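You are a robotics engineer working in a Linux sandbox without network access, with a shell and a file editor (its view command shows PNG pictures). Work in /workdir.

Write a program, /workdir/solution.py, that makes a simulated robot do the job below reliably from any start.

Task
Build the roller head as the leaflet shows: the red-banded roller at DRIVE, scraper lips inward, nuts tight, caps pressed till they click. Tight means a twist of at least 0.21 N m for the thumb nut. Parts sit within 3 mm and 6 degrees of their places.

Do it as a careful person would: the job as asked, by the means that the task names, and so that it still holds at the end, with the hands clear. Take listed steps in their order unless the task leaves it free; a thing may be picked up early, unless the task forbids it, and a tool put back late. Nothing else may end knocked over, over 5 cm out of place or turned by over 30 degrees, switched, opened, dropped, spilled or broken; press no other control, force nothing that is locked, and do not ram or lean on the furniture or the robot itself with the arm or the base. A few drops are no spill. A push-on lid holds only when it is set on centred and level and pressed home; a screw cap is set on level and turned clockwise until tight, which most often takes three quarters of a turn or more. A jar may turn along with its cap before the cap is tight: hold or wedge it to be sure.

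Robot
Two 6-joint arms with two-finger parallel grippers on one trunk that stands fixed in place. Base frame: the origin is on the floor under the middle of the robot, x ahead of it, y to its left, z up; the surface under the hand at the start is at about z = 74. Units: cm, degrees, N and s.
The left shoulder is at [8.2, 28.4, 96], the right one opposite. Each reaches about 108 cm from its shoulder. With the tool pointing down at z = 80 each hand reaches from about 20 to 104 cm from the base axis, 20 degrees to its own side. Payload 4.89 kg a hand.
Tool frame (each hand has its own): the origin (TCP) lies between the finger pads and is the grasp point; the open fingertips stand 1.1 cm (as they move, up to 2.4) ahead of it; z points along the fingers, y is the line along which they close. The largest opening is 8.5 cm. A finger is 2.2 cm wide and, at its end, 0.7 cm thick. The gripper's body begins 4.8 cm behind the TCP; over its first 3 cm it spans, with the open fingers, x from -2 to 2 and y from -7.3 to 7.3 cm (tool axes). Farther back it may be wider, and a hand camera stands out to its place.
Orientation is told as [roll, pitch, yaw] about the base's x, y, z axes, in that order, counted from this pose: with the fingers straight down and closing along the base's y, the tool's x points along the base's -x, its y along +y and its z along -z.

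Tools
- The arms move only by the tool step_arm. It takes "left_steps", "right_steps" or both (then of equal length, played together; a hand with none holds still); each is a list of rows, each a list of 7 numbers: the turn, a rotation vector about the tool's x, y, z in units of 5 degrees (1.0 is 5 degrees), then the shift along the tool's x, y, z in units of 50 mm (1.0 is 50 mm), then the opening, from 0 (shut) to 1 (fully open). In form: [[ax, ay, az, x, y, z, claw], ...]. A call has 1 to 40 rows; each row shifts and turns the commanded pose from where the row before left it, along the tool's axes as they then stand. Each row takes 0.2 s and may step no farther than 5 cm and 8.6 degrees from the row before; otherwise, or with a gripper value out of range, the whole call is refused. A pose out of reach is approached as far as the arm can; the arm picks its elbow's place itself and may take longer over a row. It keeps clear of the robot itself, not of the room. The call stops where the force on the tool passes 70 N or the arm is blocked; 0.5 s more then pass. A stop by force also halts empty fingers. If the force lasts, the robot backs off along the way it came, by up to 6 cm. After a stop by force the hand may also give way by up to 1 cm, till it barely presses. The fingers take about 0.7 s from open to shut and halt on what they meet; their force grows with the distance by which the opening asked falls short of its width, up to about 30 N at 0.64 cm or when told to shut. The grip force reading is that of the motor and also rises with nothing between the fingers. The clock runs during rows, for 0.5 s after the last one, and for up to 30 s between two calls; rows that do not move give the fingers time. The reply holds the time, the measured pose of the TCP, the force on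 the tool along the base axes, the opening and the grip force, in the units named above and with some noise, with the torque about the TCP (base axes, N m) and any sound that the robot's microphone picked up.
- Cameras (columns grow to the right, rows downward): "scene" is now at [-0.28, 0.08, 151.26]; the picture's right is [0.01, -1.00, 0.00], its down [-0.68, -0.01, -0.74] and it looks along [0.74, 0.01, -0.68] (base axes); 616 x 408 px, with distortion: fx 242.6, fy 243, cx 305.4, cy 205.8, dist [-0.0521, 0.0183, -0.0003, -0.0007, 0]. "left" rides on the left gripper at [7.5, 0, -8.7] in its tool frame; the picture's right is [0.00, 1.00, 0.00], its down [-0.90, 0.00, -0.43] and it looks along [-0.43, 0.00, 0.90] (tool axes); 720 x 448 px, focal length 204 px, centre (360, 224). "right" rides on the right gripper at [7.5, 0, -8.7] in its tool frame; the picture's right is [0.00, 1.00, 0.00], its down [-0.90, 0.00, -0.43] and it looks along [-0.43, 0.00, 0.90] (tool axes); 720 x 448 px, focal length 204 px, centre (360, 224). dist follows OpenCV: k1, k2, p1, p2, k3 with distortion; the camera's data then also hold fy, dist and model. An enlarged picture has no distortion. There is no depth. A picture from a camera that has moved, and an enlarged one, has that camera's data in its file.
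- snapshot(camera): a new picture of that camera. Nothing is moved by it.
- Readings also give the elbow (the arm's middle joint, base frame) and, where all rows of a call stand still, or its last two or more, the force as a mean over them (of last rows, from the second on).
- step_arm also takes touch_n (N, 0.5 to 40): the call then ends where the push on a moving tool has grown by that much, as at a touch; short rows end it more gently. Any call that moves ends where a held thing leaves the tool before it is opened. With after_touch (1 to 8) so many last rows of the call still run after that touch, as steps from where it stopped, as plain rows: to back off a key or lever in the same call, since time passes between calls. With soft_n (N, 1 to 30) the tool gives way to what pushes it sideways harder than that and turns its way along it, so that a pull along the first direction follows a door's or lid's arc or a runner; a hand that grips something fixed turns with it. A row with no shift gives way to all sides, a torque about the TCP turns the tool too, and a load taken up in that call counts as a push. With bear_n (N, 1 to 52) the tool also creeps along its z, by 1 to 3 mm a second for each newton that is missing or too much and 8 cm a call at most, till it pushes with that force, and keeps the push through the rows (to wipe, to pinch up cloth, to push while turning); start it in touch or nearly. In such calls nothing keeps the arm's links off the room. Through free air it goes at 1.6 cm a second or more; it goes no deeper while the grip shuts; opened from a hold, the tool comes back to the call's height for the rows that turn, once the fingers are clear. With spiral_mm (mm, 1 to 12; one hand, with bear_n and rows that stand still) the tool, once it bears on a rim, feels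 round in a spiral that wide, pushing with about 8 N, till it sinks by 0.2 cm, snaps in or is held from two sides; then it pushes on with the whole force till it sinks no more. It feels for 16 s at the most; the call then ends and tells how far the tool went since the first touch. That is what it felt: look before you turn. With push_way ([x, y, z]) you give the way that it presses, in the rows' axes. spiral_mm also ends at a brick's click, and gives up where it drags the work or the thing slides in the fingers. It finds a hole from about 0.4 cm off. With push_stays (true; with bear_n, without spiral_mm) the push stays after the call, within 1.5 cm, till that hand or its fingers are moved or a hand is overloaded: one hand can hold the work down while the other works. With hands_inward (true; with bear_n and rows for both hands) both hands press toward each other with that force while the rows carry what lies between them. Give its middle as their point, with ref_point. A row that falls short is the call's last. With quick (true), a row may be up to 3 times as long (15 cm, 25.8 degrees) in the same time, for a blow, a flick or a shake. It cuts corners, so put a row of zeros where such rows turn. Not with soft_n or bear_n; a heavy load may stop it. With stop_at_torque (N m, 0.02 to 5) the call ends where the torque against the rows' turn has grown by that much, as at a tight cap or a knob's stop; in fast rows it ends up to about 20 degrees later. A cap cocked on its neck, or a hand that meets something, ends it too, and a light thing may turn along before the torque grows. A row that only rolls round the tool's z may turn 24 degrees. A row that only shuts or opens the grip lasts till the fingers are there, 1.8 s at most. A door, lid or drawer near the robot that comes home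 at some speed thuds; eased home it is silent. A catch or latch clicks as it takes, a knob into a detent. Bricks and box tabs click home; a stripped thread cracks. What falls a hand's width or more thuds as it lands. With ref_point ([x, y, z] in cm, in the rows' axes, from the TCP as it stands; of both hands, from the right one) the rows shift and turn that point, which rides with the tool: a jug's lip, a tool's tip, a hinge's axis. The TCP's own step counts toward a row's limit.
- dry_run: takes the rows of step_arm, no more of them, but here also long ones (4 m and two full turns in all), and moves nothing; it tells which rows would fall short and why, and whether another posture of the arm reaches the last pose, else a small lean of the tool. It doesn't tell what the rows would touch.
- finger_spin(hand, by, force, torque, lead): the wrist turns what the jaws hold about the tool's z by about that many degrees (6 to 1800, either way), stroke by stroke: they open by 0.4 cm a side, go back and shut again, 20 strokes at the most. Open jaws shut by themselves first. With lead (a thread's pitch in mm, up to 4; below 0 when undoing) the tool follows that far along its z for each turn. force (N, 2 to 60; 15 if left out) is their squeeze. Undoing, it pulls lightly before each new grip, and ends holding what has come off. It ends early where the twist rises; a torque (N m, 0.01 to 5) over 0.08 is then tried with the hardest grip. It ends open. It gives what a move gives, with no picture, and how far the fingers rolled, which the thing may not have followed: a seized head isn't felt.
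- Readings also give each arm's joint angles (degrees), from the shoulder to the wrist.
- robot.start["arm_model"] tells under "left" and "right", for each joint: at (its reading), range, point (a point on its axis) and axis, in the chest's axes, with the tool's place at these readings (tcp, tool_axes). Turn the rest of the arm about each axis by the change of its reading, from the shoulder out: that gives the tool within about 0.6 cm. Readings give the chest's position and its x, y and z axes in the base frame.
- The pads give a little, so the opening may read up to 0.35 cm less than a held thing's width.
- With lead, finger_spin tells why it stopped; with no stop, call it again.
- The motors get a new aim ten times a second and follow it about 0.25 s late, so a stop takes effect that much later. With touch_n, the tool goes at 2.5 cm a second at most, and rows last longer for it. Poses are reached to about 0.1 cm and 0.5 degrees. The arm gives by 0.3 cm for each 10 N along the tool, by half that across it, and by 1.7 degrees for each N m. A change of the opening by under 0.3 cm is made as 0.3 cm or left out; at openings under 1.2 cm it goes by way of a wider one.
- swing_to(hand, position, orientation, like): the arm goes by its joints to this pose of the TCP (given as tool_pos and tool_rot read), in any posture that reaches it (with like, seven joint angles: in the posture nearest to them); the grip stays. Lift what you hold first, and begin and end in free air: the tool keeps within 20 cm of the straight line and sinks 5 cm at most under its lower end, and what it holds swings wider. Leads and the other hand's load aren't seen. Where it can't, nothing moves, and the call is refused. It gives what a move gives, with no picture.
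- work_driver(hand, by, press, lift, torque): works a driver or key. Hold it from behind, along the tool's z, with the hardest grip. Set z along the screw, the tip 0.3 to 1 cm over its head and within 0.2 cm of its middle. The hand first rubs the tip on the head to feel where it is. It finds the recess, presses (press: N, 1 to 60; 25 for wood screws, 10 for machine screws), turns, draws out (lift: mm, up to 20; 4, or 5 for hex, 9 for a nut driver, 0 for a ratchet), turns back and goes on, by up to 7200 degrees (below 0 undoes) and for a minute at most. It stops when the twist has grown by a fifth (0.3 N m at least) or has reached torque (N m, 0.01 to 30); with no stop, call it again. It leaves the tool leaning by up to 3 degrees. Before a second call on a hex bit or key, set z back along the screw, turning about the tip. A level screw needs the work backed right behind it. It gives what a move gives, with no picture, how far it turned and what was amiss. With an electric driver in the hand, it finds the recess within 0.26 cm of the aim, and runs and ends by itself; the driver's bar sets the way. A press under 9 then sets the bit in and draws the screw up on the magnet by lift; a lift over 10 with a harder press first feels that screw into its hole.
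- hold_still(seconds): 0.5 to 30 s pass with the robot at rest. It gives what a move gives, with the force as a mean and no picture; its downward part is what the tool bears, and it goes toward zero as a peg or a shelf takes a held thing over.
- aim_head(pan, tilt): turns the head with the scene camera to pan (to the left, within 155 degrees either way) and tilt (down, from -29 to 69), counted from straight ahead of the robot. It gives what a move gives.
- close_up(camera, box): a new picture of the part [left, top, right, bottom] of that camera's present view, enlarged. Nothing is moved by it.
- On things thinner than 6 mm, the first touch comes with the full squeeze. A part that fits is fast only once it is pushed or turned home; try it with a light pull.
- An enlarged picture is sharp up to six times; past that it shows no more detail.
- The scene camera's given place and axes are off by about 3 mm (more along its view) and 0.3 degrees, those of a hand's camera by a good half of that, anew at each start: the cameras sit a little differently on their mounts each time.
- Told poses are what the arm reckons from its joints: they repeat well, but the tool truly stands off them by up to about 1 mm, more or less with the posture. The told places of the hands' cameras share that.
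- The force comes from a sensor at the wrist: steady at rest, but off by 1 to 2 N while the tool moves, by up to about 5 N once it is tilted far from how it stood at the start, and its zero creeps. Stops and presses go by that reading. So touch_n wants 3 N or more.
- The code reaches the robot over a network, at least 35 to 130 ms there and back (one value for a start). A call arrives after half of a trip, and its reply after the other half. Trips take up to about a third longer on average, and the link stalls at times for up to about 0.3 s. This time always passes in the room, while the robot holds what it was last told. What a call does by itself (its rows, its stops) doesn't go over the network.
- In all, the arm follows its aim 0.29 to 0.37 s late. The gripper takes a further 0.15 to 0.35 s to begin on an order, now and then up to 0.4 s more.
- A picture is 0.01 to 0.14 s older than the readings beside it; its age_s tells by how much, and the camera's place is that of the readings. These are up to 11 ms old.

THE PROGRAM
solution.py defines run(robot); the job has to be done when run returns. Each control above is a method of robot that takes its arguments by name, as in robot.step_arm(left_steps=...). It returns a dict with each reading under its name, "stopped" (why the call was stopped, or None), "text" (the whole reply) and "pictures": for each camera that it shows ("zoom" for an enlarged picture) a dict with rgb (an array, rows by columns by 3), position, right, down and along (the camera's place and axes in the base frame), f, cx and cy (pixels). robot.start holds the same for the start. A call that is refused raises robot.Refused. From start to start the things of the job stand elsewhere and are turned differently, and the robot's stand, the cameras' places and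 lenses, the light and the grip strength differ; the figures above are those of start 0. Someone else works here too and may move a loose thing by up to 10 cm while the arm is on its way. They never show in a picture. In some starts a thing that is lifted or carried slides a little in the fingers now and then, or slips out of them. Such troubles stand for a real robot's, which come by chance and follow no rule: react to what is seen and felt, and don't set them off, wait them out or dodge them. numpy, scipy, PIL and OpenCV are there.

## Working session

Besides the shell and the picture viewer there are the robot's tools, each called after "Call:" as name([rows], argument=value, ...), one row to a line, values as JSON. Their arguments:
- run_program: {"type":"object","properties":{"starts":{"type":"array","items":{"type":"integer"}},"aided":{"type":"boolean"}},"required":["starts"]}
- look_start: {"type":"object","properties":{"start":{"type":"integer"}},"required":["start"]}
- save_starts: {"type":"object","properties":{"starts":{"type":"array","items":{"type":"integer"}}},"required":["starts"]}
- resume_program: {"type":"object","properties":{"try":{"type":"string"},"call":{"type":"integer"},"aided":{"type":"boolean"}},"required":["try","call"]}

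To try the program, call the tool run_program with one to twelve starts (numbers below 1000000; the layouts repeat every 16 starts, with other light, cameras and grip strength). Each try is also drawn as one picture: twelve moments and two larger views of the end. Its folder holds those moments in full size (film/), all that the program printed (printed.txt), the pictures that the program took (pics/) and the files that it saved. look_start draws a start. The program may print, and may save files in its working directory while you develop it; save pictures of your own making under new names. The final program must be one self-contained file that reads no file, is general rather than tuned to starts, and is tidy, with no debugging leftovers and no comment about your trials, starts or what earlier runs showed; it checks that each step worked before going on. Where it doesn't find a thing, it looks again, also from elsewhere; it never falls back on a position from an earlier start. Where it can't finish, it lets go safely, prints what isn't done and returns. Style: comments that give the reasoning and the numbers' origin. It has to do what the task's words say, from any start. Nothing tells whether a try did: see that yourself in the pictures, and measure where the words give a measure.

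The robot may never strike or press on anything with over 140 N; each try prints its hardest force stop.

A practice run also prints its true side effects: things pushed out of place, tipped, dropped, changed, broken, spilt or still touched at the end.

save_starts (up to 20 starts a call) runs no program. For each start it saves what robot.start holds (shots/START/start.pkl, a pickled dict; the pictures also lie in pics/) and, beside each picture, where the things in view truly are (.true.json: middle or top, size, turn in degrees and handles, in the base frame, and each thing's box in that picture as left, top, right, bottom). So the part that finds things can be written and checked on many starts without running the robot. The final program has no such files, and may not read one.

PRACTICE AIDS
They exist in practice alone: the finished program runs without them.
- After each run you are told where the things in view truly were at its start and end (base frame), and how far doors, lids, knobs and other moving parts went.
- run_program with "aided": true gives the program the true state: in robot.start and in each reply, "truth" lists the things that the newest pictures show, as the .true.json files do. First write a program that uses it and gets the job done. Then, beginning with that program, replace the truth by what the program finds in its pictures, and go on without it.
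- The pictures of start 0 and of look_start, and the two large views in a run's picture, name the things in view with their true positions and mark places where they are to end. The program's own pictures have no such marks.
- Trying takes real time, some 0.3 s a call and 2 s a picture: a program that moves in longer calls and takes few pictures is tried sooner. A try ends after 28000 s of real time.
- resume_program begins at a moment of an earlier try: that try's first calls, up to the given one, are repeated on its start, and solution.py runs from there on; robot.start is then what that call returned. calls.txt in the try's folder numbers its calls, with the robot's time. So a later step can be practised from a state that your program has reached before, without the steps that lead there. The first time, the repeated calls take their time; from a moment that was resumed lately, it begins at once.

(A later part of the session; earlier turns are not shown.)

```bash
cd /workdir; cat src/j_find.py src/k_eyes.py
```

```text
# ---------------------------------------------------------------------------
# Finding things: colour proposes places, and the edges of the models decide
# ---------------------------------------------------------------------------

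def ramp(value, none, full):
    return np.clip((value - none) / (full - none), 0, 1)


def tints(rgb):
    """For each colour of the kit, how well every pixel shows it (0 to 1).

    The light's colour cancels when all is taken relative to the wooden top.  The bounds
    enclose the values measured on each kind of part.
    """
    red, green, blue = cv2.split(np.log(cv2.GaussianBlur(rgb.astype(np.float32), (0, 0), 1) + 6))
    u, v, light = red - green, blue - green, green
    wood = (abs(u - 0.22) < 0.12) & (abs(v + 0.32) < 0.16) & (light > 4)
    usual = [np.median(value[wood]) for value in (u, v, light)] if wood.mean() > 0.02 else (0.21, -0.31, 5)
    u, v, light = u - np.float32(usual[0]), v - np.float32(usual[1]), light - np.float32(usual[2])
    grey = ramp(np.hypot(u + 0.2, v - 0.31), 0.2, 0.12)
    return {"wood": lambda: ramp(np.hypot(u, v), 0.16, 0.1),
            "purple": lambda: ramp(np.hypot(u + 0.09, v - 0.62), 0.2, 0.12),
            "white": lambda: grey * ramp(light, -0.7, -0.35),
            "grey": lambda: grey * ramp(light, 0.55, 0.2),
            "black": lambda: grey * ramp(light, 0.2, -0.2),
            "bronze": lambda: ramp(v, -0.1, -0.22) * ramp(u, -0.45, -0.3),
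            "cream": lambda: ramp(u + 0.4 * v, -0.02, -0.07) * ramp(np.hypot(u, v), 0.36, 0.28)
            * ramp(v, 0.28, 0.2),
            "blue": lambda: ramp(u, -0.25, -0.4) * ramp(v, 0.45, 0.6),
            "green": lambda: ramp(u, -0.4, -0.55) * ramp(v, 0.3, 0.15),
            "red": lambda: ramp(u, 0.3, 0.5) * ramp(v, -0.1, 0.05)}


def paint(mask, view, thing, value):
    """Fills a thing's silhouette."""
    for solid in thing.kind.shape.solids + thing.kind.shape.bulk:
        corners = np.concatenate([np.c_[solid.outline(), np.full(len(solid.outline()), z)]
                                  for z in (solid.low, solid.high)])
        pixels = np.clip(view.project(apply(thing.pose, corners)), -9000, 9000)
        cv2.fillConvexPoly(mask, cv2.convexHull(np.round(pixels).astype(np.int32)), value)


class Sighting(Thing):
    """A thing as one picture shows it.  score and colour are 0 to 1; worth ranks rivals."""

    def __init__(self, kind, guess, view, slack, belief):
        fit = Fit(kind.shape, guess, [view], slack, belief)
        if kind.twins and fit.score > 0.25:
            poses = [fit.pose] + [fit.pose @ twin for twin in kind.twins]
            # A twin that would have to stand on its head in the table is no rival.
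            floor = apply(fit.pose, kind.hull)[:, 2].min() - 1
            best = max((pose for pose in poses if apply(pose, kind.hull)[:, 2].min() > floor),
                       key=lambda pose: view.agreement(kind.shape, pose))
            if best is not fit.pose:
                fit = Fit(kind.shape, best, [view], 2 / view.scale(best[:3, 3]), belief)
        super().__init__(kind, fit.pose, score=fit.score)
        self.share, self.worth, self.colour = fit.share, view.agreement(kind.shape, fit.pose), 1.0

    def __repr__(self):  # DEV
        return f"{self.kind.name} {self.middle} tilt {self.tilt:.0f} yaw {bearing(self.pose[:3, 0]):.0f} score {self.score:.2f} share {self.share:.2f} colour {self.colour:.2f} worth {self.worth:.1f}"  # DEV


class Finder:
    """Looks for things in one picture."""

    def __init__(self, view, bench):
        self.view, self.bench, self.own = view, bench, list(view.blockers)
        self.tint = functools.lru_cache(None)(lambda colour, table=tints(view.rgb): table[colour]())
        green = cv2.GaussianBlur(view.rgb[..., 1].astype(np.float32), (0, 0), 1)
        self.relief = cv2.morphologyEx(green, cv2.MORPH_GRADIENT, np.ones((5, 5))) / (green + 20)

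    def piece(self, point, radius, without=(), scale=np.inf):
        """A piece of the picture that knows what may stand in the way of that point."""
        piece, sight = self.view.around(point, radius, scale), unit(point - self.view.eye)
        piece.blockers = self.own + [
            (thing.kind.shape, thing.pose) for thing in self.bench.things
            if thing not in without and thing.kind not in FIXTURES
            and np.linalg.norm(np.cross(thing.middle - point, sight)) < radius + thing.kind.radius]
        return piece

    def table_outline(self):
        """The corners of the large smooth stretches of wood."""
        smooth = np.uint8((self.tint("wood") > 0.5) & (self.relief < 0.16))
        _, labels, stats, _ = cv2.connectedComponentsWithStats(
            cv2.morphologyEx(smooth, cv2.MORPH_OPEN, np.ones((9, 9), np.uint8)))
        areas = stats[1:, cv2.CC_STAT_AREA]
        large = np.isin(labels, 1 + np.flatnonzero(areas > 0.1 * areas.sum()))
        hull = cv2.convexHull(cv2.findNonZero(np.uint8(large)))
        return self.view.at_height(hull[:, 0], self.bench.height)[:, :2].astype(np.float32)

    def spots(self, kind, near=False):
        """Pixels at the middle of patches of a kind's colour that nothing known accounts for."""
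        view, bench = self.view, self.bench
        free = np.zeros(view.rgb.shape[:2], np.uint8)
        top = np.concatenate([np.c_[bench.outline, np.full(len(bench.outline), bench.height + rise)]
                              for rise in (0, 1.5)])
        top = top[(top - view.eye) @ view.pose[:3, 2] > 0]
        cv2.fillConvexPoly(free, cv2.convexHull(np.clip(view.project(top), -9000, 9000).astype(np.int32)), 1)
        grounds = bench.all(*MATS) + (bench.ledges() if near and kind.colour not in ("white", "grey") else [])
        for thing in bench.things:
            if thing not in grounds:
                paint(free, view, thing, 0)
        patch = self.tint(kind.colour) * free
        if kind is GEAR:  # hardly paler than the wood, but toothed
            patch *= ramp(self.relief, 0.08, 0.2)
        size = kind.blob * view.scale(view.at_height(view.size / 2, bench.height))
        step = max(1, int(size / 8))
        patch = cv2.resize(patch, None, fx=1 / step, fy=1 / step, interpolation=cv2.INTER_AREA)
        inner, outer = (cv2.GaussianBlur(patch, (0, 0), width * size / step, borderType=cv2.BORDER_CONSTANT)
                        for width in (0.3, 0.5 * kind.radius / kind.blob + 0.5))
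        patch = inner - outer
        for _ in range(kind.count + 7):
            _, height, _, peak = cv2.minMaxLoc(patch)
            if height < 0.06:
                return
            yield (np.array(peak) + 0.5) * step
            cv2.circle(patch, peak, int((0.75 * size + 0.25 * size * kind.radius / kind.blob) / step), 0, -1)

    def rested(self, kind, rest, pixel):
        """The pose in which a thing, resting so, has its middle on a pixel."""
        pose = rest @ shift(-kind.middle)
        rise = -apply(pose, kind.hull)[:, 2].min()
        floor = self.bench.floor(kind, self.view.at_height(pixel, self.bench.height + MAT_TOP + rise))
        for ledge in self.bench.ledges()[::-1] if kind in PARTS else ():
            solid = ledge.kind.shape.solids[0]
            top = apply(ledge.pose, [[0, 0, solid.low], [0, 0, solid.high]])[:, 2].max()
            point = self.view.at_height(pixel, top + rise)
            if top + rise < self.view.eye[2] and solid.side_distance(apply(inverse(ledge.pose), point)[:2]) < 0:
                floor = top
        return shift(self.view.at_height(pixel, floor + rise)) @ pose

    def match(self, kind, poses, window, without=()):
        """Slides each pose over the picture by up to window cm; the best place for each, best first."""
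        point = np.mean([apply(pose, kind.middle) for pose in poses], 0)
        piece = self.piece(point, kind.radius + window, without, 30 / kind.radius)
        reach = int(window * piece.scale(point)) + 1
        gx, gy = piece.slopes(0)
        xx, xy, yy = (gx * gx).sum(-1), (gx * gy).sum(-1), (gy * gy).sum(-1)
        layers = []
        for angle in np.radians(np.arange(0, 180, 15)):
            across = xx * np.cos(angle) ** 2 + xy * np.sin(2 * angle) + yy * np.sin(angle) ** 2
            power = np.maximum(across - 4 * (xx + yy - across), 0).astype(np.float32)
            layers.append(cv2.blur(cv2.dilate(power / (power + 3), np.ones((2, 2))), (2, 2), anchor=(0, 0)))
        grid = np.stack(np.meshgrid(*map(np.arange, piece.size)), -1)
        layers.append(sample(self.tint(kind.colour), self.view.project(piece.eye + piece.rays(grid)))[..., 0])
        windows = np.lib.stride_tricks.sliding_window_view(
            np.pad(layers, ((0, 0), (reach, reach), (reach, reach))), (2 * reach + 1,) * 2, (1, 2))
        found = []
        for pose in poses:
            _, pixels, normals, share = piece.outline(kind.shape, pose, 150)
            if share < 0.3 or len(pixels) < 15:
                continue
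            bins = np.round(np.degrees(np.arctan2(normals[:, 1], normals[:, 0])) / 15).astype(int) % 12
            edges = windows[(bins, *np.round(pixels).astype(int).T[::-1])].mean(0)
            core = np.clip(np.round(piece.project(apply(pose, kind.core))), 0, piece.size - 1).astype(int)
            scores = edges * (0.4 + windows[(-1, *core.T[::-1])].mean(0))
            middle, best = apply(pose, kind.middle), cv2.minMaxLoc(scores)
            moved = piece.at_height(piece.project(middle) + best[3] - reach, middle[2])
            found.append((best[1], shift(moved - middle) @ pose))
        return [pose for _, pose in sorted(found, key=lambda pair: -pair[0])]

    def sight(self, kind, pose, without=(), near=False):
        """Fits a thing.  It is taken to rest flat on its floor unless the picture says otherwise."""
        # The mats' edges are rounded, and show as lines only in a coarse picture.
        piece = self.piece(apply(pose, kind.middle), kind.radius + 1, without, 5 if kind in MATS else np.inf)
        slack = 0.06 * kind.radius + 0.05
        resting, leaning = stiffness([1.5, 1.5, 0.06], [0.3, 0.3, 8]), stiffness([1.5, 1.5, 0.5 if near else 0.1], 8)
        seen = Sighting(kind, pose, piece, slack, leaning if kind in PARTS else resting)
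        if kind in PARTS and seen.score > 0.25:
            axis = seen.pose[:3, 2]
            flat = turn_onto(axis, axis * [0, 0, 1] if abs(axis[2]) > 0.7 else axis * [1, 1, 0]) @ seen.pose
            flat = self.rested(kind, placed(flat, 0), self.view.project(seen.middle))
            rival = Sighting(kind, flat, piece, slack / 2, resting)
            seen = rival if rival.worth > seen.worth - 0.1 * abs(seen.worth) else seen
        core = apply(seen.pose, kind.core)
        core = core[piece.shows(core)] if piece.shows(core).sum() > 5 else core
        seen.colour = sample(self.tint(kind.colour), self.view.project(core)).mean()
        if kind in ROLLERS and self.banded(seen.pose, piece) == (kind is IDLE):
            seen.colour = 0.0
        return seen

    @staticmethod
    def banded(pose, view):
        """Whether a roller is redder at its bands than 1 cm nearer its middle; None if they are hidden."""
        out, heights = np.tile(circle(36), (2, 1)), np.repeat([2.3, 9.9], 36)[:, None]
        points = apply(pose, 2.5 * out + heights * Z)
        shown = ((out @ pose[:3, :3].T * unit(view.eye - points)).sum(1) > 0.3) & view.shows(points)
        if shown.sum() < 6:
            return None
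        inward = np.sign(6.1 - heights[shown]) * [1.0, -0.3, -0.15, 0, 0.15, 0.3]
        pixels = view.project(points[shown, None] + inward[..., None] * pose[:3, 2])
        tones = np.log(sample(view.rgb, pixels) + 6.0) @ [1, -1, 0]
        LOG("     red", round(np.median(tones.max(1) - tones[:, 0]), 2))
        return np.median(tones.max(1) - tones[:, 0]) > 0.15

    def best_at(self, kind, pixel, window, without=(), near=False, first=()):
        """The best account of a kind of thing about a pixel, in any resting pose."""
        poses = self.match(kind, [*first, *(self.rested(kind, rest, pixel) for rest in kind.rests)],
                           window, without)
        chosen = []
        # A shape looks a little different where it has slid to, so the best are slid again.
        for pose in poses and self.match(kind, poses[:10], window / 2, without):
            if len(chosen) < 3 and all(angle_between(pose[:3, 2], other[:3, 2]) > 40
                                       or kind.radius > 4 and gap(pose, other)[1] > 25 for other in chosen):
                chosen.append(pose)
        return max((self.sight(kind, pose, without, near) for pose in chosen),
                   key=lambda seen: seen.worth, default=None)

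    def search(self, kind, near=False):
        """Adds the missing things of a kind to the bench; a sure one ousts a doubtful one."""
        bench = self.bench
        if sum(not thing.doubtful for thing in bench.all(kind)) >= kind.count:
            return
        found = [self.best_at(kind, spot, 0.6 * kind.blob + 0.2 * kind.radius, near=near)
                 for spot in self.spots(kind, near)]
        LOG("   ", *[seen for seen in found if seen and seen.score > 0.35])
        for seen in sorted(filter(None, found), key=lambda seen: -seen.worth):
            if not self.credible(seen):
                continue
            weakest = min(bench.all(kind), key=lambda thing: thing.score, default=None)
            if len(bench.all(kind)) == kind.count and weakest.doubtful and not seen.doubtful:
                bench.strike(weakest)
            if len(bench.all(kind)) < kind.count:
                bench.things.append(Thing(kind, seen.pose, near and kind in PARTS, seen.score))

    def search_mats(self):
        """The two mats differ only in their holders, so they are told apart as a pair."""
        table = [[self.best_at(kind, spot, 12) for kind in MATS]
                 for spot in itertools.islice(self.spots(MATS[0]), 2)]
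        LOG("   ", *[seen for row in table for seen in row])
        pairs = [[seen for seen in (row[column] for row, column in zip(table, order)) if seen and seen.colour > 0.3]
                 for order in ((0, 1), (1, 0))]
        for seen in max(pairs, key=lambda pair: (len(pair), sum(seen.worth for seen in pair))):
            self.bench.things.append(Thing(seen.kind, seen.pose))

    def credible(self, seen, without=()):
        core = points_as_balls(apply(seen.pose, seen.kind.core))
        others = [thing for thing in self.bench.things if thing not in without and thing.kind not in FIXTURES]
        clash = any((thing.gaps(core[:, None]) < 0.3 * (thing not in self.bench.ledges())).mean() > 0.35 for thing in others)
        # The leaflet shows pictures of the parts, and nothing of the kit lies behind it.
        printed = any(leaflet.kind.shape.hides(apply(inverse(leaflet.pose), seen.middle[None]),
                                               apply(inverse(leaflet.pose), self.view.eye))[0]
                      for leaflet in self.bench.all(LEAFLET))
        disproved = seen.doubtful and sum(
            phantom.kind is seen.kind and np.linalg.norm(phantom.middle - seen.middle) < 3
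            for phantom in self.bench.phantoms) > 1
        # Gloss can bleach a part; with all its edges showing, a trace of its colour will do.
        coloured = seen.colour > (0.05 if seen.score > 0.68 else 0.3)
        in_reach = self.bench.inside(seen.middle) > -1 and (seen.kind in FIXTURES or np.hypot(*seen.middle[:2]) < 125)
        return seen.score > 0.42 and seen.share > 0.3 and coloured and in_reach and not (clash or printed or disproved)

    def sees(self, thing):
        piece = self.piece(thing.middle, thing.kind.radius + 1, [thing])
        return piece.outline(thing.kind.shape, thing.pose, 100)[3] > 0.6 and piece.scale(thing.middle) > 9

    def review(self, thing, near):
        """Corrects a thing's pose, or strikes it off if it is not where it should show."""
        kind, alone = thing.kind, [thing]
        seen = self.sight(kind, thing.pose, alone, near)
        # A long thing also matches itself a good way along, so a poor match is sought farther off.
        for window in (1.5, 0.7 * kind.radius)[:1 + (kind.radius > 4)]:
            if seen.score < 0.65 or not self.credible(seen, alone) or window == 1.5 and not thing.inspected:
                other = self.best_at(kind, self.view.project(thing.middle), window, alone, near,
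                                     [thing.pose, seen.pose])
                seen = other if other and other.worth > seen.worth else seen
        LOG("    review", seen, "moved", seen.middle - thing.middle)
        moved = np.linalg.norm(seen.middle - thing.middle) > 1.5
        if not self.credible(seen, alone):
            self.bench.strike(thing)
        elif near or moved or not thing.inspected:
            thing.pose, thing.inspected = seen.pose, near
            thing.score = seen.score if moved else max(seen.score, thing.score)

    def review_frame(self):
        """Follows the frame, and all that is built on it, if it has been pushed elsewhere."""
        bench, frame, whole = self.bench, self.bench.frame, self.bench.assembly()
        seen = self.sight(whole.kind, frame.pose, bench.standing)
        LOG("    frame", seen, seen.middle - frame.middle)
        if not frame.inspected or seen.score < 0.42 or gap(seen.pose, frame.pose)[0] > 1.5:
            seen = self.best_at(whole.kind, self.view.project(frame.middle), 12, bench.standing, first=[frame.pose])
            if seen and seen.score > 0.42:
                bench.move_frame(min(seen.pose @ spins(360, 180), key=lambda pose: gap(pose, frame.pose)[1]))
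                frame.inspected = False

    def update(self, near):
        """Brings the loose parts on the bench into line with this picture."""
        for kind in PARTS:
            for thing in self.bench.all(kind):
                if thing.loose and self.sees(thing):
                    self.review(thing, near)
        for kind in (FRAME, *PARTS):
            self.search(kind, near)



class Eyes:
    """Decides where to look, and keeps the bench true to what the cameras show."""

    # Corners of all that can lie within the arms' reach, low at the front and tall at the back.
    SPAN = [(x, y, z) for x, z in ((54, TABLE), (114, TABLE + 19)) for y in (-68, 68)]

    def __init__(self, link, bench, arms):
        self.bench, self.arms, self.head = bench, arms, Head(link)
        self.calibrated, self.lost = False, set()

    def make_way(self, arm=None):
        """Only one arm is ever over the table, so the two cannot meet."""
        for other in self.arms:
            if other is not arm:
                other.park()

    def survey(self):
        """Looks over the whole table from the head."""
        self.make_way()
        bench, finder = self.bench, Finder(self.head.look(self.SPAN), self.bench)
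        if bench.outline is None:
            bench.outline = finder.table_outline()
            finder.search_mats()
        if bench.all(FRAME):
            finder.review_frame()
        for kind in (LEAFLET, FRAME):
            finder.search(kind)
        finder.update(near=False)

    def calibrate(self):
        """Finds how each hand camera sits on its mount, from four sides of the frame."""
        bench, frame = self.bench, self.bench.frame
        from_head, views = frame.pose, []
        for arm in self.arms:
            self.make_way(arm)
            out = unit((frame.middle - arm.linkage.base) * [1, 1, 0])
            rows, misses, reference = [], [], frame.pose
            for roll, tilt in ((-150, 0), (-50, 15), (50, 0), (150, 15)):
                facing = turn(Z, bearing(out)) @ turn(Y, -tilt) @ turn(Z, roll) @ DOWN
                pose = arm.raised(placed(facing, frame.pose[:3, 3] - 8 * out), 24)
                if pose is None:
                    continue
                arm.travel(pose)
                views.append(arm.look(frame.hull()))
                fit = self.measure(frame, views[-1:], 0.3 if len(views) > 1 else 1.0, stiffness(1, 2))
                if fit.score < 0.4:
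                    raise Trouble("the frame is not where the head saw it")
                bench.move_frame(fit.pose)
                # A camera that truly sits off by some change shows the frame off by its opposite.
                axes, lever = views[-1].pose[:3, :3], np.radians(fit.pose[:3, 3] - views[-1].eye)
                effect = np.block([[axes, np.cross(axes.T, lever).T], [0 * axes, axes]])
                rows.append(np.c_[-effect, np.eye(6)])
                misses.append(difference(fit.pose, reference))
            # The mounts are good to 0.15 cm (more along the view) and 0.2 degrees, and the frame stands on the table.
            belief = np.diag(1 / np.r_[0.15, 0.15, 0.35, [0.2] * 3, 3, 3, 0.08, 0.05, 0.05, 3] ** 2)
            level = placed(turn(Z, bearing(reference[:3, 0])), [*reference[:2, 3], bench.height])
            pull, noise = belief @ np.r_[np.zeros(6), difference(level, reference)], stiffness(0.015, 0.05)
            change = np.linalg.solve(belief + sum(row.T @ noise @ row for row in rows),
                                     pull + sum(row.T @ noise @ miss for row, miss in zip(rows, misses)))
            LOG("lens", change, "residual", np.abs([miss - row @ change for row, miss in zip(rows, misses)]).max(0))
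            arm.lens = arm.lens @ nudged(np.eye(4), change[:6])
            bench.move_frame(nudged(reference, change[6:]))
        frame.inspected = self.calibrated = True
        # What the head got wrong about the frame, it got wrong about everything.
        error = shift((frame.pose - from_head)[:3, 3] * [1, 1, 0])
        self.head.error = error @ self.head.error
        for thing in bench.things:
            if not thing.inspected:
                thing.pose = error @ thing.pose
        self.read_labels(views)

    def follow_frame(self, attempt):
        """Measures the frame anew from near, after it has been pushed."""
        bench = self.bench
        arm = self.approach(apply(bench.frame.pose, 4 * circle(8) + (STUD_TOP + 3) * Z), bench.standing, attempt)
        fit = self.measure(bench.assembly(), [arm.look(bench.frame.hull(), 2)], 1.0,
                           stiffness([1, 1, 0.03], [0.05, 0.05, 2]), bench.standing)
        if fit.score < 0.4:
            raise Trouble("the frame is not where the head saw it")
        bench.move_frame(fit.pose)
        bench.frame.inspected = True

    def read_labels(self, views):
        """Turns the frame's x toward DRIVE, the one word on its base that is printed in red."""
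        frame, redness = self.bench.frame, {}
        patch = np.array([(x, y, 0) for x in np.arange(-1.6, 1.6, 0.05) for y in np.arange(-0.7, 0.7, 0.05)])
        for end, side in itertools.product((1, -1), repeat=2):
            points = apply(frame.pose, patch + [end * AXLE, side * 3.3, BASE_TOP])
            tones = [np.log(sample(view.rgb, view.project(points)) + 6.0) @ [1, -1, 0]
                     for view in views if view.shows(points).all()]
            redness[end, side] = np.median([np.quantile(tone, 0.95) - np.median(tone) for tone in tones] or 0)
        LOG("labels", redness)
        if max(redness, key=redness.get)[0] < 0:
            frame.pose = frame.pose @ turn(Z, 180)

    def viewpoints(self, points, without=()):
        """(arm, pose) pairs from which a hand camera sees these points, the handiest first."""
        middle, found = points.mean(0), []
        distance = 11 + points[:, 2].max() - middle[2]
        blockers = [thing for thing in self.bench.things if thing not in without and thing.kind not in FIXTURES
                    and np.linalg.norm(thing.middle - middle) < 18]
        angles = np.array(list(itertools.product((0, 15, 30, 45), (0, 90, -90, 155, -155), (0, 5))))
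        for arm in self.arms:
            out = shift(middle) @ turn(Z, bearing(middle - arm.linkage.base))
            poses = np.array([out @ turn(Y, -tilt) @ turn(Z, roll) @ DOWN @ shift(0, 0, -distance - more)
                              for tilt, roll, more in angles])
            costs = abs(angles) @ [1 / 25, 1 / 150, 1 / 5] + 1.5 * arm.parked
            usable = arm.reaches(poses)
            for pose, cost, room in zip(poses[usable], costs[usable], arm.gaps(poses[usable], FULL_OPENING).min(0) if usable.any() else ()):
                eye, hidden = (pose @ arm.lens)[:3, 3], np.zeros(len(points), bool)
                for thing in blockers:
                    back = inverse(thing.pose)
                    hidden |= thing.kind.shape.hides(apply(back, points), apply(back, eye))
                if room > 1.5:
                    found.append((cost + 8 * hidden.mean(), arm, pose))
        return [(arm, pose) for _, arm, pose in sorted(found, key=lambda entry: entry[0])]

    def peephole(self, arm, hover, points):
        """A pose near hover from which the camera sees these points past the fingers and their load."""
        offsets = np.array([Z * 0, *(far * way + Z for far in (2.5, 5, 7.5) for way in circle(8))])
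        poses, merits = np.array([shift(offset) @ hover for offset in offsets]), []
        for pose, offset in zip(poses, offsets):
            view = arm.view(pose)
            view.blockers.append((arm.load.kind.shape, pose @ arm.grasp))
            merits.append(view.shows(points, 30).mean() - 0.03 * np.linalg.norm(offset))
        usable = arm.reaches(poses) & (arm.room(poses) > 1.0)
        return poses[np.where(usable, merits, -1).argmax()]

    def glance(self, arm, point):
        """Checks and looks for loose parts round a point, from where the hand is."""
        Finder(arm.look(point[None], 11), self.bench).update(near=True)

    def measure(self, thing, views, slack, belief, without=()):
        """Fits one thing in close-ups, leaving out what others hide."""
        others = [(other.kind.shape, other.pose) for other in self.bench.things
                  if other not in (thing, *without) and other.kind not in FIXTURES
                  and np.linalg.norm(other.middle - thing.middle) < other.kind.radius + thing.kind.radius + 8]
        views = [View(view.rgb, view.pose, view.focal, view.centre, view.blockers + others) for view in views]
        # A wide pull can draw a thing that has not moved onto the wrong edges, so a narrow one competes.
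        fit = max((Fit(thing.kind.shape, thing.pose, views, pull, belief) for pull in (0.05, slack)),
                  key=lambda fit: fit.score)
        LOG(f"    measure {thing.kind.name} score {fit.score:.2f} share {fit.share:.2f} mm/deg", difference(fit.pose, thing.pose) * [10, 10, 10, 1, 1, 1])
        return fit

    def approach(self, points, without=(), attempt=0):
        """Brings a hand camera over some points, from another side at each attempt; gives its arm."""
        chosen = []
        for arm, pose in self.viewpoints(points, without):
            if all(gap(pose, other)[1] > 60 for _, other in chosen):
                chosen.append((arm, pose))
        if not chosen:
            raise Trouble("a place cannot be looked at from near")
        arm, pose = chosen[attempt % len(chosen)]
        self.make_way(arm)
        arm.spread(FULL_OPENING)
        arm.travel(pose)
        return arm

    def inspect(self, points, without=(), attempt=0):
        self.glance(self.approach(points, without, attempt), points.mean(0))

    def confirm(self, thing, attempt):
        """Looks at a part from near, and strikes it off if it does not show."""
        try:
            self.inspect(apply(thing.pose, thing.kind.core), [thing], attempt)
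        finally:
            if not thing.inspected:
                self.bench.strike(thing)

    def hunt(self, kind):
        """Searches with the hand cameras: behind all that is tall, on and round the frame, then everywhere."""
        bench, eye = self.bench, (self.head.error @ self.head.told)[:3, 3]
        tops = [thing.middle for thing in bench.things
                if thing.kind not in FIXTURES and np.ptp(thing.hull()[:, 2]) > 4]
        places = [eye + (top - eye) * (eye[2] - bench.height) / (eye[2] - top[2]) for top in tops]
        for frame in bench.all(FRAME):
            nooks = [(x, y, BASE_TOP) for y in (-4, 4) for x in (-7, 0, 7)]
            places += list(apply(frame.pose, nooks + [(-12, 0, 0), (12, 0, 0), (0, 0, STUD_TOP)]))
        places += [np.array([x, y, bench.height]) for x in (68, 85, 102) for y in range(-50, 51, 20)]
        visited = []
        for place in places:
            if len(bench.all(kind)) == kind.count:
                return
            if bench.inside(place) > 0 and all(np.linalg.norm(place - other) > 4 for other in visited):
                visited.append(place)
                with contextlib.suppress(Trouble):
                    self.inspect(place + 1.5 * circle(8) + Z)
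        self.lost.add(kind)

    def find(self, kind):
        """The unused things of a kind.  One that is missing may lie in the way, so it is sought first."""
        known = self.bench.all(kind)
        if len(known) < kind.count and (kind not in self.lost or all(thing.built for thing in known)):
            self.survey()
            self.hunt(kind)
        unused = [thing for thing in self.bench.all(kind) if not thing.built]
        if not unused:
            raise Missing(f"no {kind.name} is to be seen")
        return unused
```

```bash
cd /workdir; cat src/h_arm.py src/f_body.py; cat dev/drop.py dev/rec.py dev/s.sh dev/f.sh dev/t.py
```

```text
# ---------------------------------------------------------------------------
# Moving an arm
# ---------------------------------------------------------------------------

def tool_pose(reply, hand):
    pose = shift(reply[f"{hand}_tool_pos"])
    pose[:3, :3] = Rotation.from_euler("xyz", reply[f"{hand}_tool_rot"], degrees=True).as_matrix()
    return pose @ DOWN


class Link:
    """The robot, the newest readings that it gave, and all that it has heard."""

    def __init__(self, robot):
        self.robot, self.reply, self.sounds = robot, dict(robot.start), []

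    def call(self, control, **arguments):
        try:
            reply = getattr(self.robot, control)(**arguments)
        except self.robot.Refused as refusal:
            raise Trouble(f"the robot refused a call ({refusal})") from refusal
        self.sounds += re.findall(r"[a-z]+", str(reply.get("heard", "")))
        if "heard" in reply: LOG("  HEARD", reply["heard"])  # DEV
        if "t" in reply:  # pictures come without readings
            self.reply = reply
        return reply


class Arm:
    """One arm with its gripper and camera.

    Rows count from the commanded pose, so that is kept in aim.  load is the thing in the
    fingers, grasp its pose in the tool's axes, and origin where it was taken from.
    """

    GRAIN = np.repeat([0.1, 0.5], 3)  # the motors take their aim in such steps (cm, degrees)

    def __init__(self, link, hand, bench):
        self.link, self.hand, self.bench = link, hand, bench
        self.linkage = Linkage(hand, link.robot.start)
        self.aim, self.claw = self.pose, FULL_OPENING
        self.load = self.grasp = self.origin = None
        self.lens = LENS
        # Beside the robot and short of the table, where the head camera sees past the arm.
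        self.rest = placed(DOWN, [42, 56 * self.linkage.side, bench.height + 30])

    @property
    def pose(self):
        return tool_pose(self.link.reply, self.hand)

    @property
    def opening(self):
        return self.link.reply[f"{self.hand}_opening"]

    @property
    def force(self):
        """In the base's axes; the mean, if the last call ended on still rows."""
        return np.array(self.link.reply.get(f"{self.hand}_mean force") or self.link.reply[f"{self.hand}_contact_force"])

    @property
    def torque(self):
        return np.array(self.link.reply[f"{self.hand}_ft_torque"])

    def rows(self, poses):
        """Rows that lead through some poses, and the aim before and after each.

        The robot takes shifts to 0.1 mm, so each row starts where the rounded ones truly lead.
        """
        rows, way = [], [self.aim]
        for goal in poses:
            for pose in between(way[-1], goal, 4.9, 8.4):
                step = inverse(way[-1]) @ pose
                vector, offset = turn_vector(step).round(1), step[:3, 3].round(2)
                rows.append(np.r_[vector / 5, offset / 5, self.claw / FULL_OPENING].tolist())
                way.append(way[-1] @ placed(turn(vector), offset))
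        return rows, way

    def follow(self, poses, **options):
        """Goes through these poses, one a row; False if the robot stopped short."""
        rows, aims = self.rows(poses)
        for first in range(0, len(rows), 40):
            way = aims[first:first + 41]
            reply = self.link.call("step_arm", **{f"{self.hand}_steps": rows[first:first + 40]}, **options)
            self.aim = way[-1]
            if reply["stopped"] and "the row's line" in reply["stopped"]:  # a touch: the aim stays on the way
                self.aim = min((pose for pair in zip(way, way[1:]) for pose in between(*pair, 0.03, 0.15)),
                               key=lambda pose: np.linalg.norm(difference(pose, self.pose) / self.GRAIN))
            elif reply["stopped"] or "bear_n" in options or "soft_n" in options:
                self.aim = self.pose
            if self.load:
                self.load.pose = self.pose @ self.grasp
                self.check_load(reply["stopped"] or "")
            if reply["stopped"]:
                if "as much as was asked" not in reply["stopped"]: LOG("  STOP", reply["stopped"])  # DEV
                return False
        return True

    def check_load(self, stop):
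        if "left the tool" in stop:
            self.wait(4)  # the fingers close if it is really gone
        elif self.opening < 0.25:
            thing, self.load = self.load, None
            thing.held = thing.inspected = False
            thing.pose = shift((self.bench.floor(thing.kind, thing.middle) - thing.hull()[:, 2].min()) * Z) @ thing.pose
            raise Dropped(f"the {thing.kind.name} slipped out of the fingers")

    def line(self, goal, step=4.5, swing=8.0, **options):
        return self.follow(between(self.aim, goal, step, swing), **options)

    def settle(self, goal):
        """Goes to a nearby pose in free air, as closely as the motors' steps allow."""
        for _ in range(3):
            self.follow(between(self.aim, goal) + [goal] * 3)
            error = difference(self.pose, goal)
            LOG("      settle", error * [10, 10, 10, 1, 1, 1])
            error[abs(error) < 0.62 * self.GRAIN] = 0
            if not error.any():
                return
            self.aim = nudged(self.aim, error)
        self.follow([goal] * 3)

    def wait(self, rows=2):
        self.follow([self.aim] * rows)

    def open_to(self, opening):
        self.claw = float(np.clip(opening, 0, FULL_OPENING))
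        self.wait(1)

    def spread(self, opening):
        """Sets the empty fingers for the next task, higher up if they lack the room here."""
        opening = round(min(opening, FULL_OPENING), 1)
        if abs(opening - self.claw) < 0.1:
            return
        for rise in (0, 4, 8, 14):
            pose = self.raised(self.aim, rise)
            if pose is not None and self.gaps([pose], opening).min() > 0.8:
                if rise:
                    self.travel(pose)
                break
        self.open_to(opening)

    def take(self, thing):
        self.load, self.grasp, self.origin = thing, inverse(self.pose) @ thing.pose, thing.pose
        thing.held, thing.score = True, 1.0

    @property
    def hold(self):
        return Hold(self.load.kind, inverse(self.grasp), self.opening)

    def withdraw(self, hold):
        """Lets go, and draws the fingers back the way they point."""
        if self.load:
            self.load.held, self.load = False, None
        self.open_to(hold.opening)
        back = self.aim @ shift(0, 0, -hold.standoff)
        self.follow(between(self.aim, back, 1.0) + [back] * 3)

    def escape(self):
        """Goes gently upward, away from whatever went wrong below."""
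        if not self.load and self.claw < self.opening - 0.3:  # shut on something that is not to come along
            self.open_to(self.opening + 2 * SPARE)
        higher = self.raised(self.aim, 8)
        if higher is not None and self.room([self.aim])[0] < 2.5:
            self.line(higher, 0.5, touch_n=20)

    def reaches(self, poses):
        return self.linkage.usable(self.linkage.joints(poses))

    def gaps(self, poses, openings=None, without=()):
        """The bench's gaps to this arm and its load at each pose, with an opening for each."""
        poses = np.asarray(poses)
        openings = np.broadcast_to(round(self.opening, 1) if openings is None else openings, len(poses))
        balls = [carried(poses, np.array([hand_balls(opening) for opening in openings])),
                 arm_balls(self.linkage, np.nan_to_num(self.linkage.joints(poses)))]
        if self.load and self.load not in without:
            balls.append(carried(poses @ self.grasp, points_as_balls(self.load.kind.skin)))
        return self.bench.gaps(np.concatenate(balls, 1), [*without, self.load])

    def room(self, poses):
        """The least gap at each pose, with the fingers and the load as they are."""
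        return self.gaps(poses).min(0)

    def raised(self, pose, rise):
        """That pose higher up, drawn toward the shoulder as far as the reach demands."""
        inward = unit((self.linkage.base - pose[:3, 3]) * [1, 1, 0])
        poses = np.array([shift(rise * Z + draw * inward) @ pose for draw in np.arange(0, 16, 0.5)])
        usable = self.reaches(poses)
        return poses[usable.argmax()] if usable.any() else None

    def sweep(self, a, b):
        """Poses from a to b as the joints turn evenly, which never leaves their range."""
        ends = self.linkage.joints([a, b])
        count = 1
        while True:
            poses = list(self.linkage.frames(np.linspace(*ends, count + 1))[0][1:-1]) + [b]
            worst = max(max(distance / 4.5, angle / 8) for distance, angle in map(gap, [a] + poses, poses))
            if worst <= 1:
                return poses
            count = max(count + 1, int(count * worst))

    def route(self, goal):
        """The lowest way up, across and down that keeps 3 cm off everything between its ends."""
        if not self.reaches(goal):
            raise Trouble("a pose is out of reach")
        ends, rises = np.array([self.aim, goal]), (0, 3, 6, 10, 15, 21)
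        rooms = self.room(ends) - 0.3

        def spare(way):
            """The room beyond what is wanted, which is less near a tight end."""
            poses = filled(way)
            away = np.linalg.norm(poses[:, None, :3, 3] - ends[:, :3, 3], axis=-1)
            return min(0, (self.room(poses) - np.minimum((rooms + 0.2 * away).min(1), 3.0)).min())

        @functools.lru_cache(maxsize=None)
        def climb(end, rise):
            """The roomiest way up from an end: straight, or after a step aside."""
            best = (-np.inf, None)
            for far, way in [(0, Z), *itertools.product((1.5, 6), circle(8))]:
                foot = shift(far * way) @ ends[end]
                # The arm lags behind its aim; a still row at each corner keeps it from cutting it.
                poses = [foot, foot] if far else []
                poses += [self.raised(foot, height) for height in rises if 0 < height <= rise]
                if all(pose is not None and self.reaches(pose) for pose in poses):
                    poses = [ends[end], *poses, *poses[-1:]]
                    best = max(best, (spare(poses), poses), key=lambda pair: pair[0])
                if best[0] == 0:
                    break
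            return best

        best = (-np.inf, None)
        for heights in sorted(itertools.product(rises, rises), key=sum):
            (first, up), (last, down) = map(climb, (0, 1), heights)
            if min(first, last) > best[0] + 0.05 and np.isfinite(self.linkage.joints(up[-1])).all():
                across = self.sweep(up[-1], down[-1])
                way = up[1:] + across + down[-2::-1]
                best = max(best, (min(first, spare(up[-1:] + across), last), way), key=lambda pair: pair[0])
            if best[0] == 0:
                break
        if best[1] is None or self.room(filled(best[1])).min() < min(0.4, *rooms):
            raise Trouble("no free way for the arm")
        return best[1]

    def travel(self, goal):
        """Goes to a pose round everything known, feeling its way where it is tight."""
        poses = self.route(goal) + [goal] * 2
        tight = [self.room(filled(pair)).min() < 0.8 for pair in zip([self.aim] + poses, poses)]
        for careful, stretch in itertools.groupby(zip(tight, poses), key=lambda pair: pair[0]):
            if not self.follow([pose for _, pose in stretch], **{"touch_n": 12} if careful else {}):
                raise Trouble("the arm was stopped on its way")

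    @property
    def parked(self):
        return gap(self.aim, self.rest)[0] < 1

    def park(self):
        if not self.parked:
            self.travel(self.rest)

    def view(self, pose):
        """The whole field of the hand camera with the tool at a pose."""
        base = self.link.robot.start["pictures"][self.hand]
        return View(base["rgb"], pose @ self.lens, base["f"], (base["cx"], base["cy"]),
                    [(finger_shape(round(self.opening, 1)), pose @ SIDEWAYS)])

    def look(self, points, margin=1.0):
        """A close-up from the hand camera of these points and margin cm round them."""
        whole = self.view(self.pose)
        pixels = np.clip(whole.project(points), 0, whole.size)
        span = np.ptp(pixels, axis=0) + 2 * margin * whole.scale(np.mean(points, 0))
        half = whole.size / 2 * np.clip((span / whole.size).max(), 1 / 6, 1)
        middle = np.clip((pixels.min(0) + pixels.max(0)) / 2, half, whole.size - half)
        box = np.r_[middle - half, middle + half].tolist()
        picture = self.link.call("close_up", camera=self.hand, box=box)["pictures"]["zoom"]
        return View(picture["rgb"], whole.pose, picture["f"],
                    (picture["cx"] - 0.5, picture["cy"] - 0.5), whole.blockers)


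# ---------------------------------------------------------------------------
# The robot's own body.  The finger linkage was measured in pictures of the gripper.
# ---------------------------------------------------------------------------

FULL_OPENING = 8.5
PAD = 1.1  # half the width of a finger
LENS = shift(7.5, 0, -8.7) @ turn(Y, -25.5) @ turn(Z, 90)  # the hand camera in the tool's axes
SIDEWAYS = turn(X + Y + Z, 120)  # for outlines drawn in the tool's y and z


def fingertip(opening):
    """How far the tips stand ahead of the TCP: the fingers swing on 5.75 cm links."""
    return np.sqrt(5.75 ** 2 - (opening / 2 - 0.57) ** 2) - 3.3


def finger_links(opening):
    """One finger's links as (end, end, half width, half thickness), the ends in y and z."""
    y, tip, shut = opening / 2, fingertip(opening), 1 - opening / FULL_OPENING
    inner, outer = (y + 0.75, tip - 4.45), (y + 2.55, tip - 5.1)
    knuckle = (6.2 - 0.7 * shut, 2.4 * shut - 8.7)
    return [(inner, (1.3, -7.75), 1.95, 0.65), (inner, outer, 1.35, 0.75),
            (outer, knuckle, 1.35, 0.8), (knuckle, (3.1, -8.4), 1.35, 0.9)]


@functools.lru_cache(maxsize=None)
def hand_balls(opening):
    """Balls (x, y, z, radius) that fill the hand.  The pads are bare points, to be exact."""
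    finger = [(x, opening / 2 + side * (0.75 + 0.19 * back), fingertip(opening) - back, 0)
              for back in (0, 0.6, 1.3, 2.1, 2.9, 3.7) for side in (0, 1)
              for x in np.linspace(-PAD, PAD, 4 if back < 1 else 3)]
    for a, b, half, radius in finger_links(opening):
        finger += [(x, *point, radius) for point in np.linspace(a, b, 4)
                   for x in (radius - half, half - radius)]
    body = [(x, y, -5.9, 1.1) for x in (-1, 0, 1) for y in (-1.4, 0, 1.4)]  # the palm, 4.8 cm back
    body += [(x, y, -7.9, 1.7) for x in (-2, 0, 2) for y in (-2, 0, 2)]
    body += [(0, 0, z, 4.6) for z in (-11.5, -14.5, -18)]
    body += [(-4.6, y, z, 2.0) for y in (-1.2, 1.2) for z in (-9.4, -12)]
    body += [(8.7, 0, -10.1, 2.5), (5.8, 0, -11, 2.2)]  # the camera and its bracket
    return np.concatenate([finger, np.array(finger) * [1, -1, 1, 1], body])


@functools.lru_cache(maxsize=None)
def finger_shape(opening):
    """Both fingers as they block the hand camera's sight, drawn 2 mm larger, in SIDEWAYS axes."""
    y, tip = opening / 2, fingertip(opening)
    pieces = [([(y - 0.12, tip + 0.2), (y - 0.12, tip - 4.4), (y + 1.8, tip - 4.4),
                (y + 0.95, tip + 0.2)], PAD), (rectangle(4, 6, 2, -9.2), 3.0)]
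    for a, b, half, radius in finger_links(opening):
        along = unit(np.subtract(b, a)) * (radius + 0.1)
        across = along @ [[0, 1], [-1, 0]]
        pieces.append(([a - along - across, b + along - across, b + along + across,
                        a - along + across], half))
    shape = Shape()
    for corners, half in pieces:
        for outline in (np.array(corners), np.array(corners)[::-1] * [-1, 1]):
            shape.solids.append(Prism(outline, -half - 0.2, half + 0.2))
    return shape


def points_as_balls(points):
    return np.c_[points, np.zeros(len(points))]


def carried(poses, balls):
    """Balls at each of several poses: an array of poses by balls by 4."""
    out = np.empty((len(poses), balls.shape[-2], 4), np.float32)
    out[..., :3] = balls[..., :3] @ poses[:, :3, :3].transpose(0, 2, 1) + poses[:, None, :3, 3]
    out[..., 3] = balls[..., 3]
    return out


def arm_balls(linkage, joints):
    """Balls along the forearm and round the three wrist housings, for an array of postures."""
    mix = np.array([[0.45, 0.55, 0, 0], [0.3, 0.7, 0, 0], [0.15, 0.85, 0, 0], [0, 1, 0, 0],
                    [0, 0.5, 0.5, 0], [0, 0, 1, 0], [0, 0, 0.5, 0.5], [0, 0, 0, 1]])
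    centres = mix @ linkage.frames(joints)[1]
    radii = np.broadcast_to([5.5, 5.5, 5.5, 7.2, 5.5, 7.2, 5.5, 7.2], centres.shape[:-1])
    return np.concatenate([centres, radii[..., None]], -1).astype(np.float32)




# ==== dev: lets go of the load at random on its way, to test the recovery ====
DROP_P = 0.3; DROP_KINDS = None
_travel0 = Arm.travel; _rng = None; _tried = {}
def _travel(self, goal):
    global _rng
    if _rng is None: _rng = np.random.default_rng(int(self.link.robot.start['pictures']['scene']['rgb'].astype(np.int64).sum()) % 2**31 + int(self.link.reply['t']))
    thing = self.load
    if thing and not getattr(thing, 'tested', False) and (DROP_KINDS is None or thing.kind.name in DROP_KINDS):
        thing.tested = True
        if _rng.random() < DROP_P and _tried.get(thing.kind.name, 0) < 2:
            _tried[thing.kind.name] = _tried.get(thing.kind.name, 0) + 1
            rows, aims = self.rows(self.route(goal) + [goal] * 6)
            rows, aims = rows[:40], aims[:41]
            k = int((len(rows) - 6) * _rng.uniform(0.2, 1.05))
            for row in rows[k:]: row[6] = min(1, (self.opening + 1.5) / 8.5)
            LOG("FORCED DROP", thing.kind.name, "from", apply(aims[k] @ self.grasp, thing.kind.middle), "frame", apply(inverse(self.bench.frame.pose) @ aims[k] @ self.grasp, thing.kind.middle))
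            self.link.call("step_arm", **{f"{self.hand}_steps": rows})
            self.aim = aims[-1]
            self.follow([self.aim] * 6)
    _travel0(self, goal)
Arm.travel = _travel


# ==== development wrapper: records every call for offline replay ====
import pickle as _pk, time as _tm, traceback as _tb, builtins as _bi, os as _os, glob as _gl
class _Rec:
    def __init__(s, robot):
        s._r = robot; s.start = robot.start; s.Refused = robot.Refused; s.f = open('rec.pkl', 'wb'); s.n = 0; s.t = 0
        s._put('start', {}, robot.start)
    def _put(s, name, kw, r):
        q = dict(r); q['pictures'] = {k: {**p, 'rgb': cv2.imencode('.jpg', p['rgb'][..., ::-1], [1, 97])[1]} for k, p in r.get('pictures', {}).items()}
        _pk.dump((name, kw, q, s.n), s.f); s.f.flush()
    def __getattr__(s, name):
        def f(**kw):
            s.n += 1
            r = getattr(s._r, name)(**kw); s._put(name, kw, r); s.t = r.get('t', s.t); return r
        return f
_log = None; _rec = None
def LOG(*a):
    print(f"[{_rec.n} t{_rec.t:.0f} c{_tm.process_time():.0f}]", *a, file=_log, flush=True)
_KINDS = {k.name: k for k in (*FIXTURES, FRAME, *PARTS)}
class _P(_pk.Pickler):
    def persistent_id(s, o):
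        if isinstance(o, Kind): return 'kind:' + o.name
        if isinstance(o, _Rec): return 'robot'
        if isinstance(o, type) and globals().get(o.__name__) is o and o.__module__ == Fitter.__module__: return 'class:' + o.__name__
class _U(_pk.Unpickler):
    def persistent_load(s, i):
        return _rec if i == 'robot' else _KINDS[i[5:]] if i.startswith('kind:') else globals()[i[6:]]
def CHECKPOINT(fitter):
    _os.makedirs('ck', exist_ok=True)
    with open(f'ck/{_rec.n}.pkl', 'wb') as f: _P(f).dump((fitter, _rec.start))
    LOG('CHECKPOINT')
def RESUMED():
    """The fitter of the checkpoint whose readings match robot.start, or None."""
    if _rec.start['t'] == 0: return None
    run, n = open('/workdir/dev/resume.txt').read().split()
    fitter, _rec.start = _U(open(_gl.glob(f'/workdir/runs/{run}*/ck/{n}.pkl')[0], 'rb')).load()
    _rec.n = int(n); LOG('resumed', run, n, fitter.link.reply['t'], _rec._r.start['t'], [gap(tool_pose(_rec._r.start, a.hand), a.pose) for a in fitter.arms])
    return fitter
_main = run
def run(robot):
    global _log, _rec
    np.set_printoptions(precision=2, suppress=True, linewidth=200)
    _log = open('log.txt', 'w'); _rec = _Rec(robot)
    try: _main(_rec)
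    except Exception:
        LOG(_tb.format_exc()); print('CRASH', _tb.format_exc()[-300:])
    LOG('end')
#!/bin/bash
# s.sh RUNGLOB...: troubles and notable events (P=extra grep pattern)
for d in "$@"; do for r in $(ls -d /workdir/runs/$d*); do echo "== $(basename $r) $(tail -1 $r/log.txt | cut -d']' -f1)"; grep -h -E "TROUBLE|FORCED|DRAG|SEARCH [1-9]|regrasp|MOVE .* None${P:+|$P}" $r/log.txt | sed -E 's/ t[0-9]+ c[0-9]+\]/]/; s/ +/ /g; s/\[ /[/g; s/ \]/]/g; s/np.float64\(([0-9]\.[0-9]{0,2})[0-9]*\)/\1/g; s/([0-9]\.[0-9])[0-9]+/\1/g; s/TROUBLE/!/; s/ out of the fingers//; s/FORCED //; s/ from \[[^]]*\]//; s/Traceback.*//; s/ at the (.)[A-Z]* end/-\1/' | cut -c1-100 | uniq -f1 -c | sed -E 's/^ +1 //; s/^ +/x/' | head -${N:-24} | paste -sd';' ; done; done
#!/bin/bash
# f.sh RUN A B [width]: log lines of calls A..B
awk -v a=$2 -v b=$3 '{n=substr($1,2)+0; if(n>=a&&n<=b)print}' $(ls -d /workdir/runs/$1* | head -1)/log.txt | sed -E 's/ t[0-9]+ c[0-9]+\]/]/; s/ +/ /g; s/\[ /[/g; s/ \]/]/g; s/ mm\/deg//; s/ share 1.00//; s/ tilt 0 yaw 0//' | cut -c1-${4:-170}
# t.py RUN A B KINDWORD: truth changes and the program's sightings of a kind
exec(open('dev/env.py').read())
import re
run,a,b,w=sys.argv[1],int(sys.argv[2]),int(sys.argv[3]),sys.argv[4]; out=[]; seen=set()
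for name,kw,r,n in recs(run):
    if a<=n<=b:
        for x in r.get('truth') or []:
            k=(tuple(x['centre']),x.get('tilt',0))
            if w in x['name'] and not any(np.linalg.norm(np.subtract(k[0],s[0]))<.25 and abs(k[1]-s[1])<3 for s in seen) and x['centre'][2]<float(os.environ.get('H',90)): seen.add(k); out.append((n,f"TRUE {x['centre']} tilt {x.get('tilt',0)} yaw {x['yaw']:.0f}"))
d=sorted(glob.glob(f'/workdir/runs/{run}')or glob.glob(f'/workdir/runs/{run}*'))[-1]
for l in open(d+'/log.txt'):
    m=re.match(r'\[(\d+) [^\]]*\]\s*(.*)',l)
    if m and a<=int(m[1])<=b and (w in m[2] or re.search('TROUBLE|gripped|put down|replan',m[2])) and not re.search('measure|PLAN',m[2]):
        t=re.sub(r' +',' ',m[2]).replace('[ ','[').replace(' share 1.00','').replace(w+' ','').replace('score ','s').replace('colour ','c').replace('worth ','w'); t=re.sub(r'(\d\d\.\d)\d',r'\1',t); t=re.sub(r' moved.*','',t)
        out.append((int(m[1]),t[:int(os.environ.get('W',120))]))
for n,t in sorted(out,key=lambda e:e[0])[:int(os.environ.get('N',40))]: print(n,t)
```

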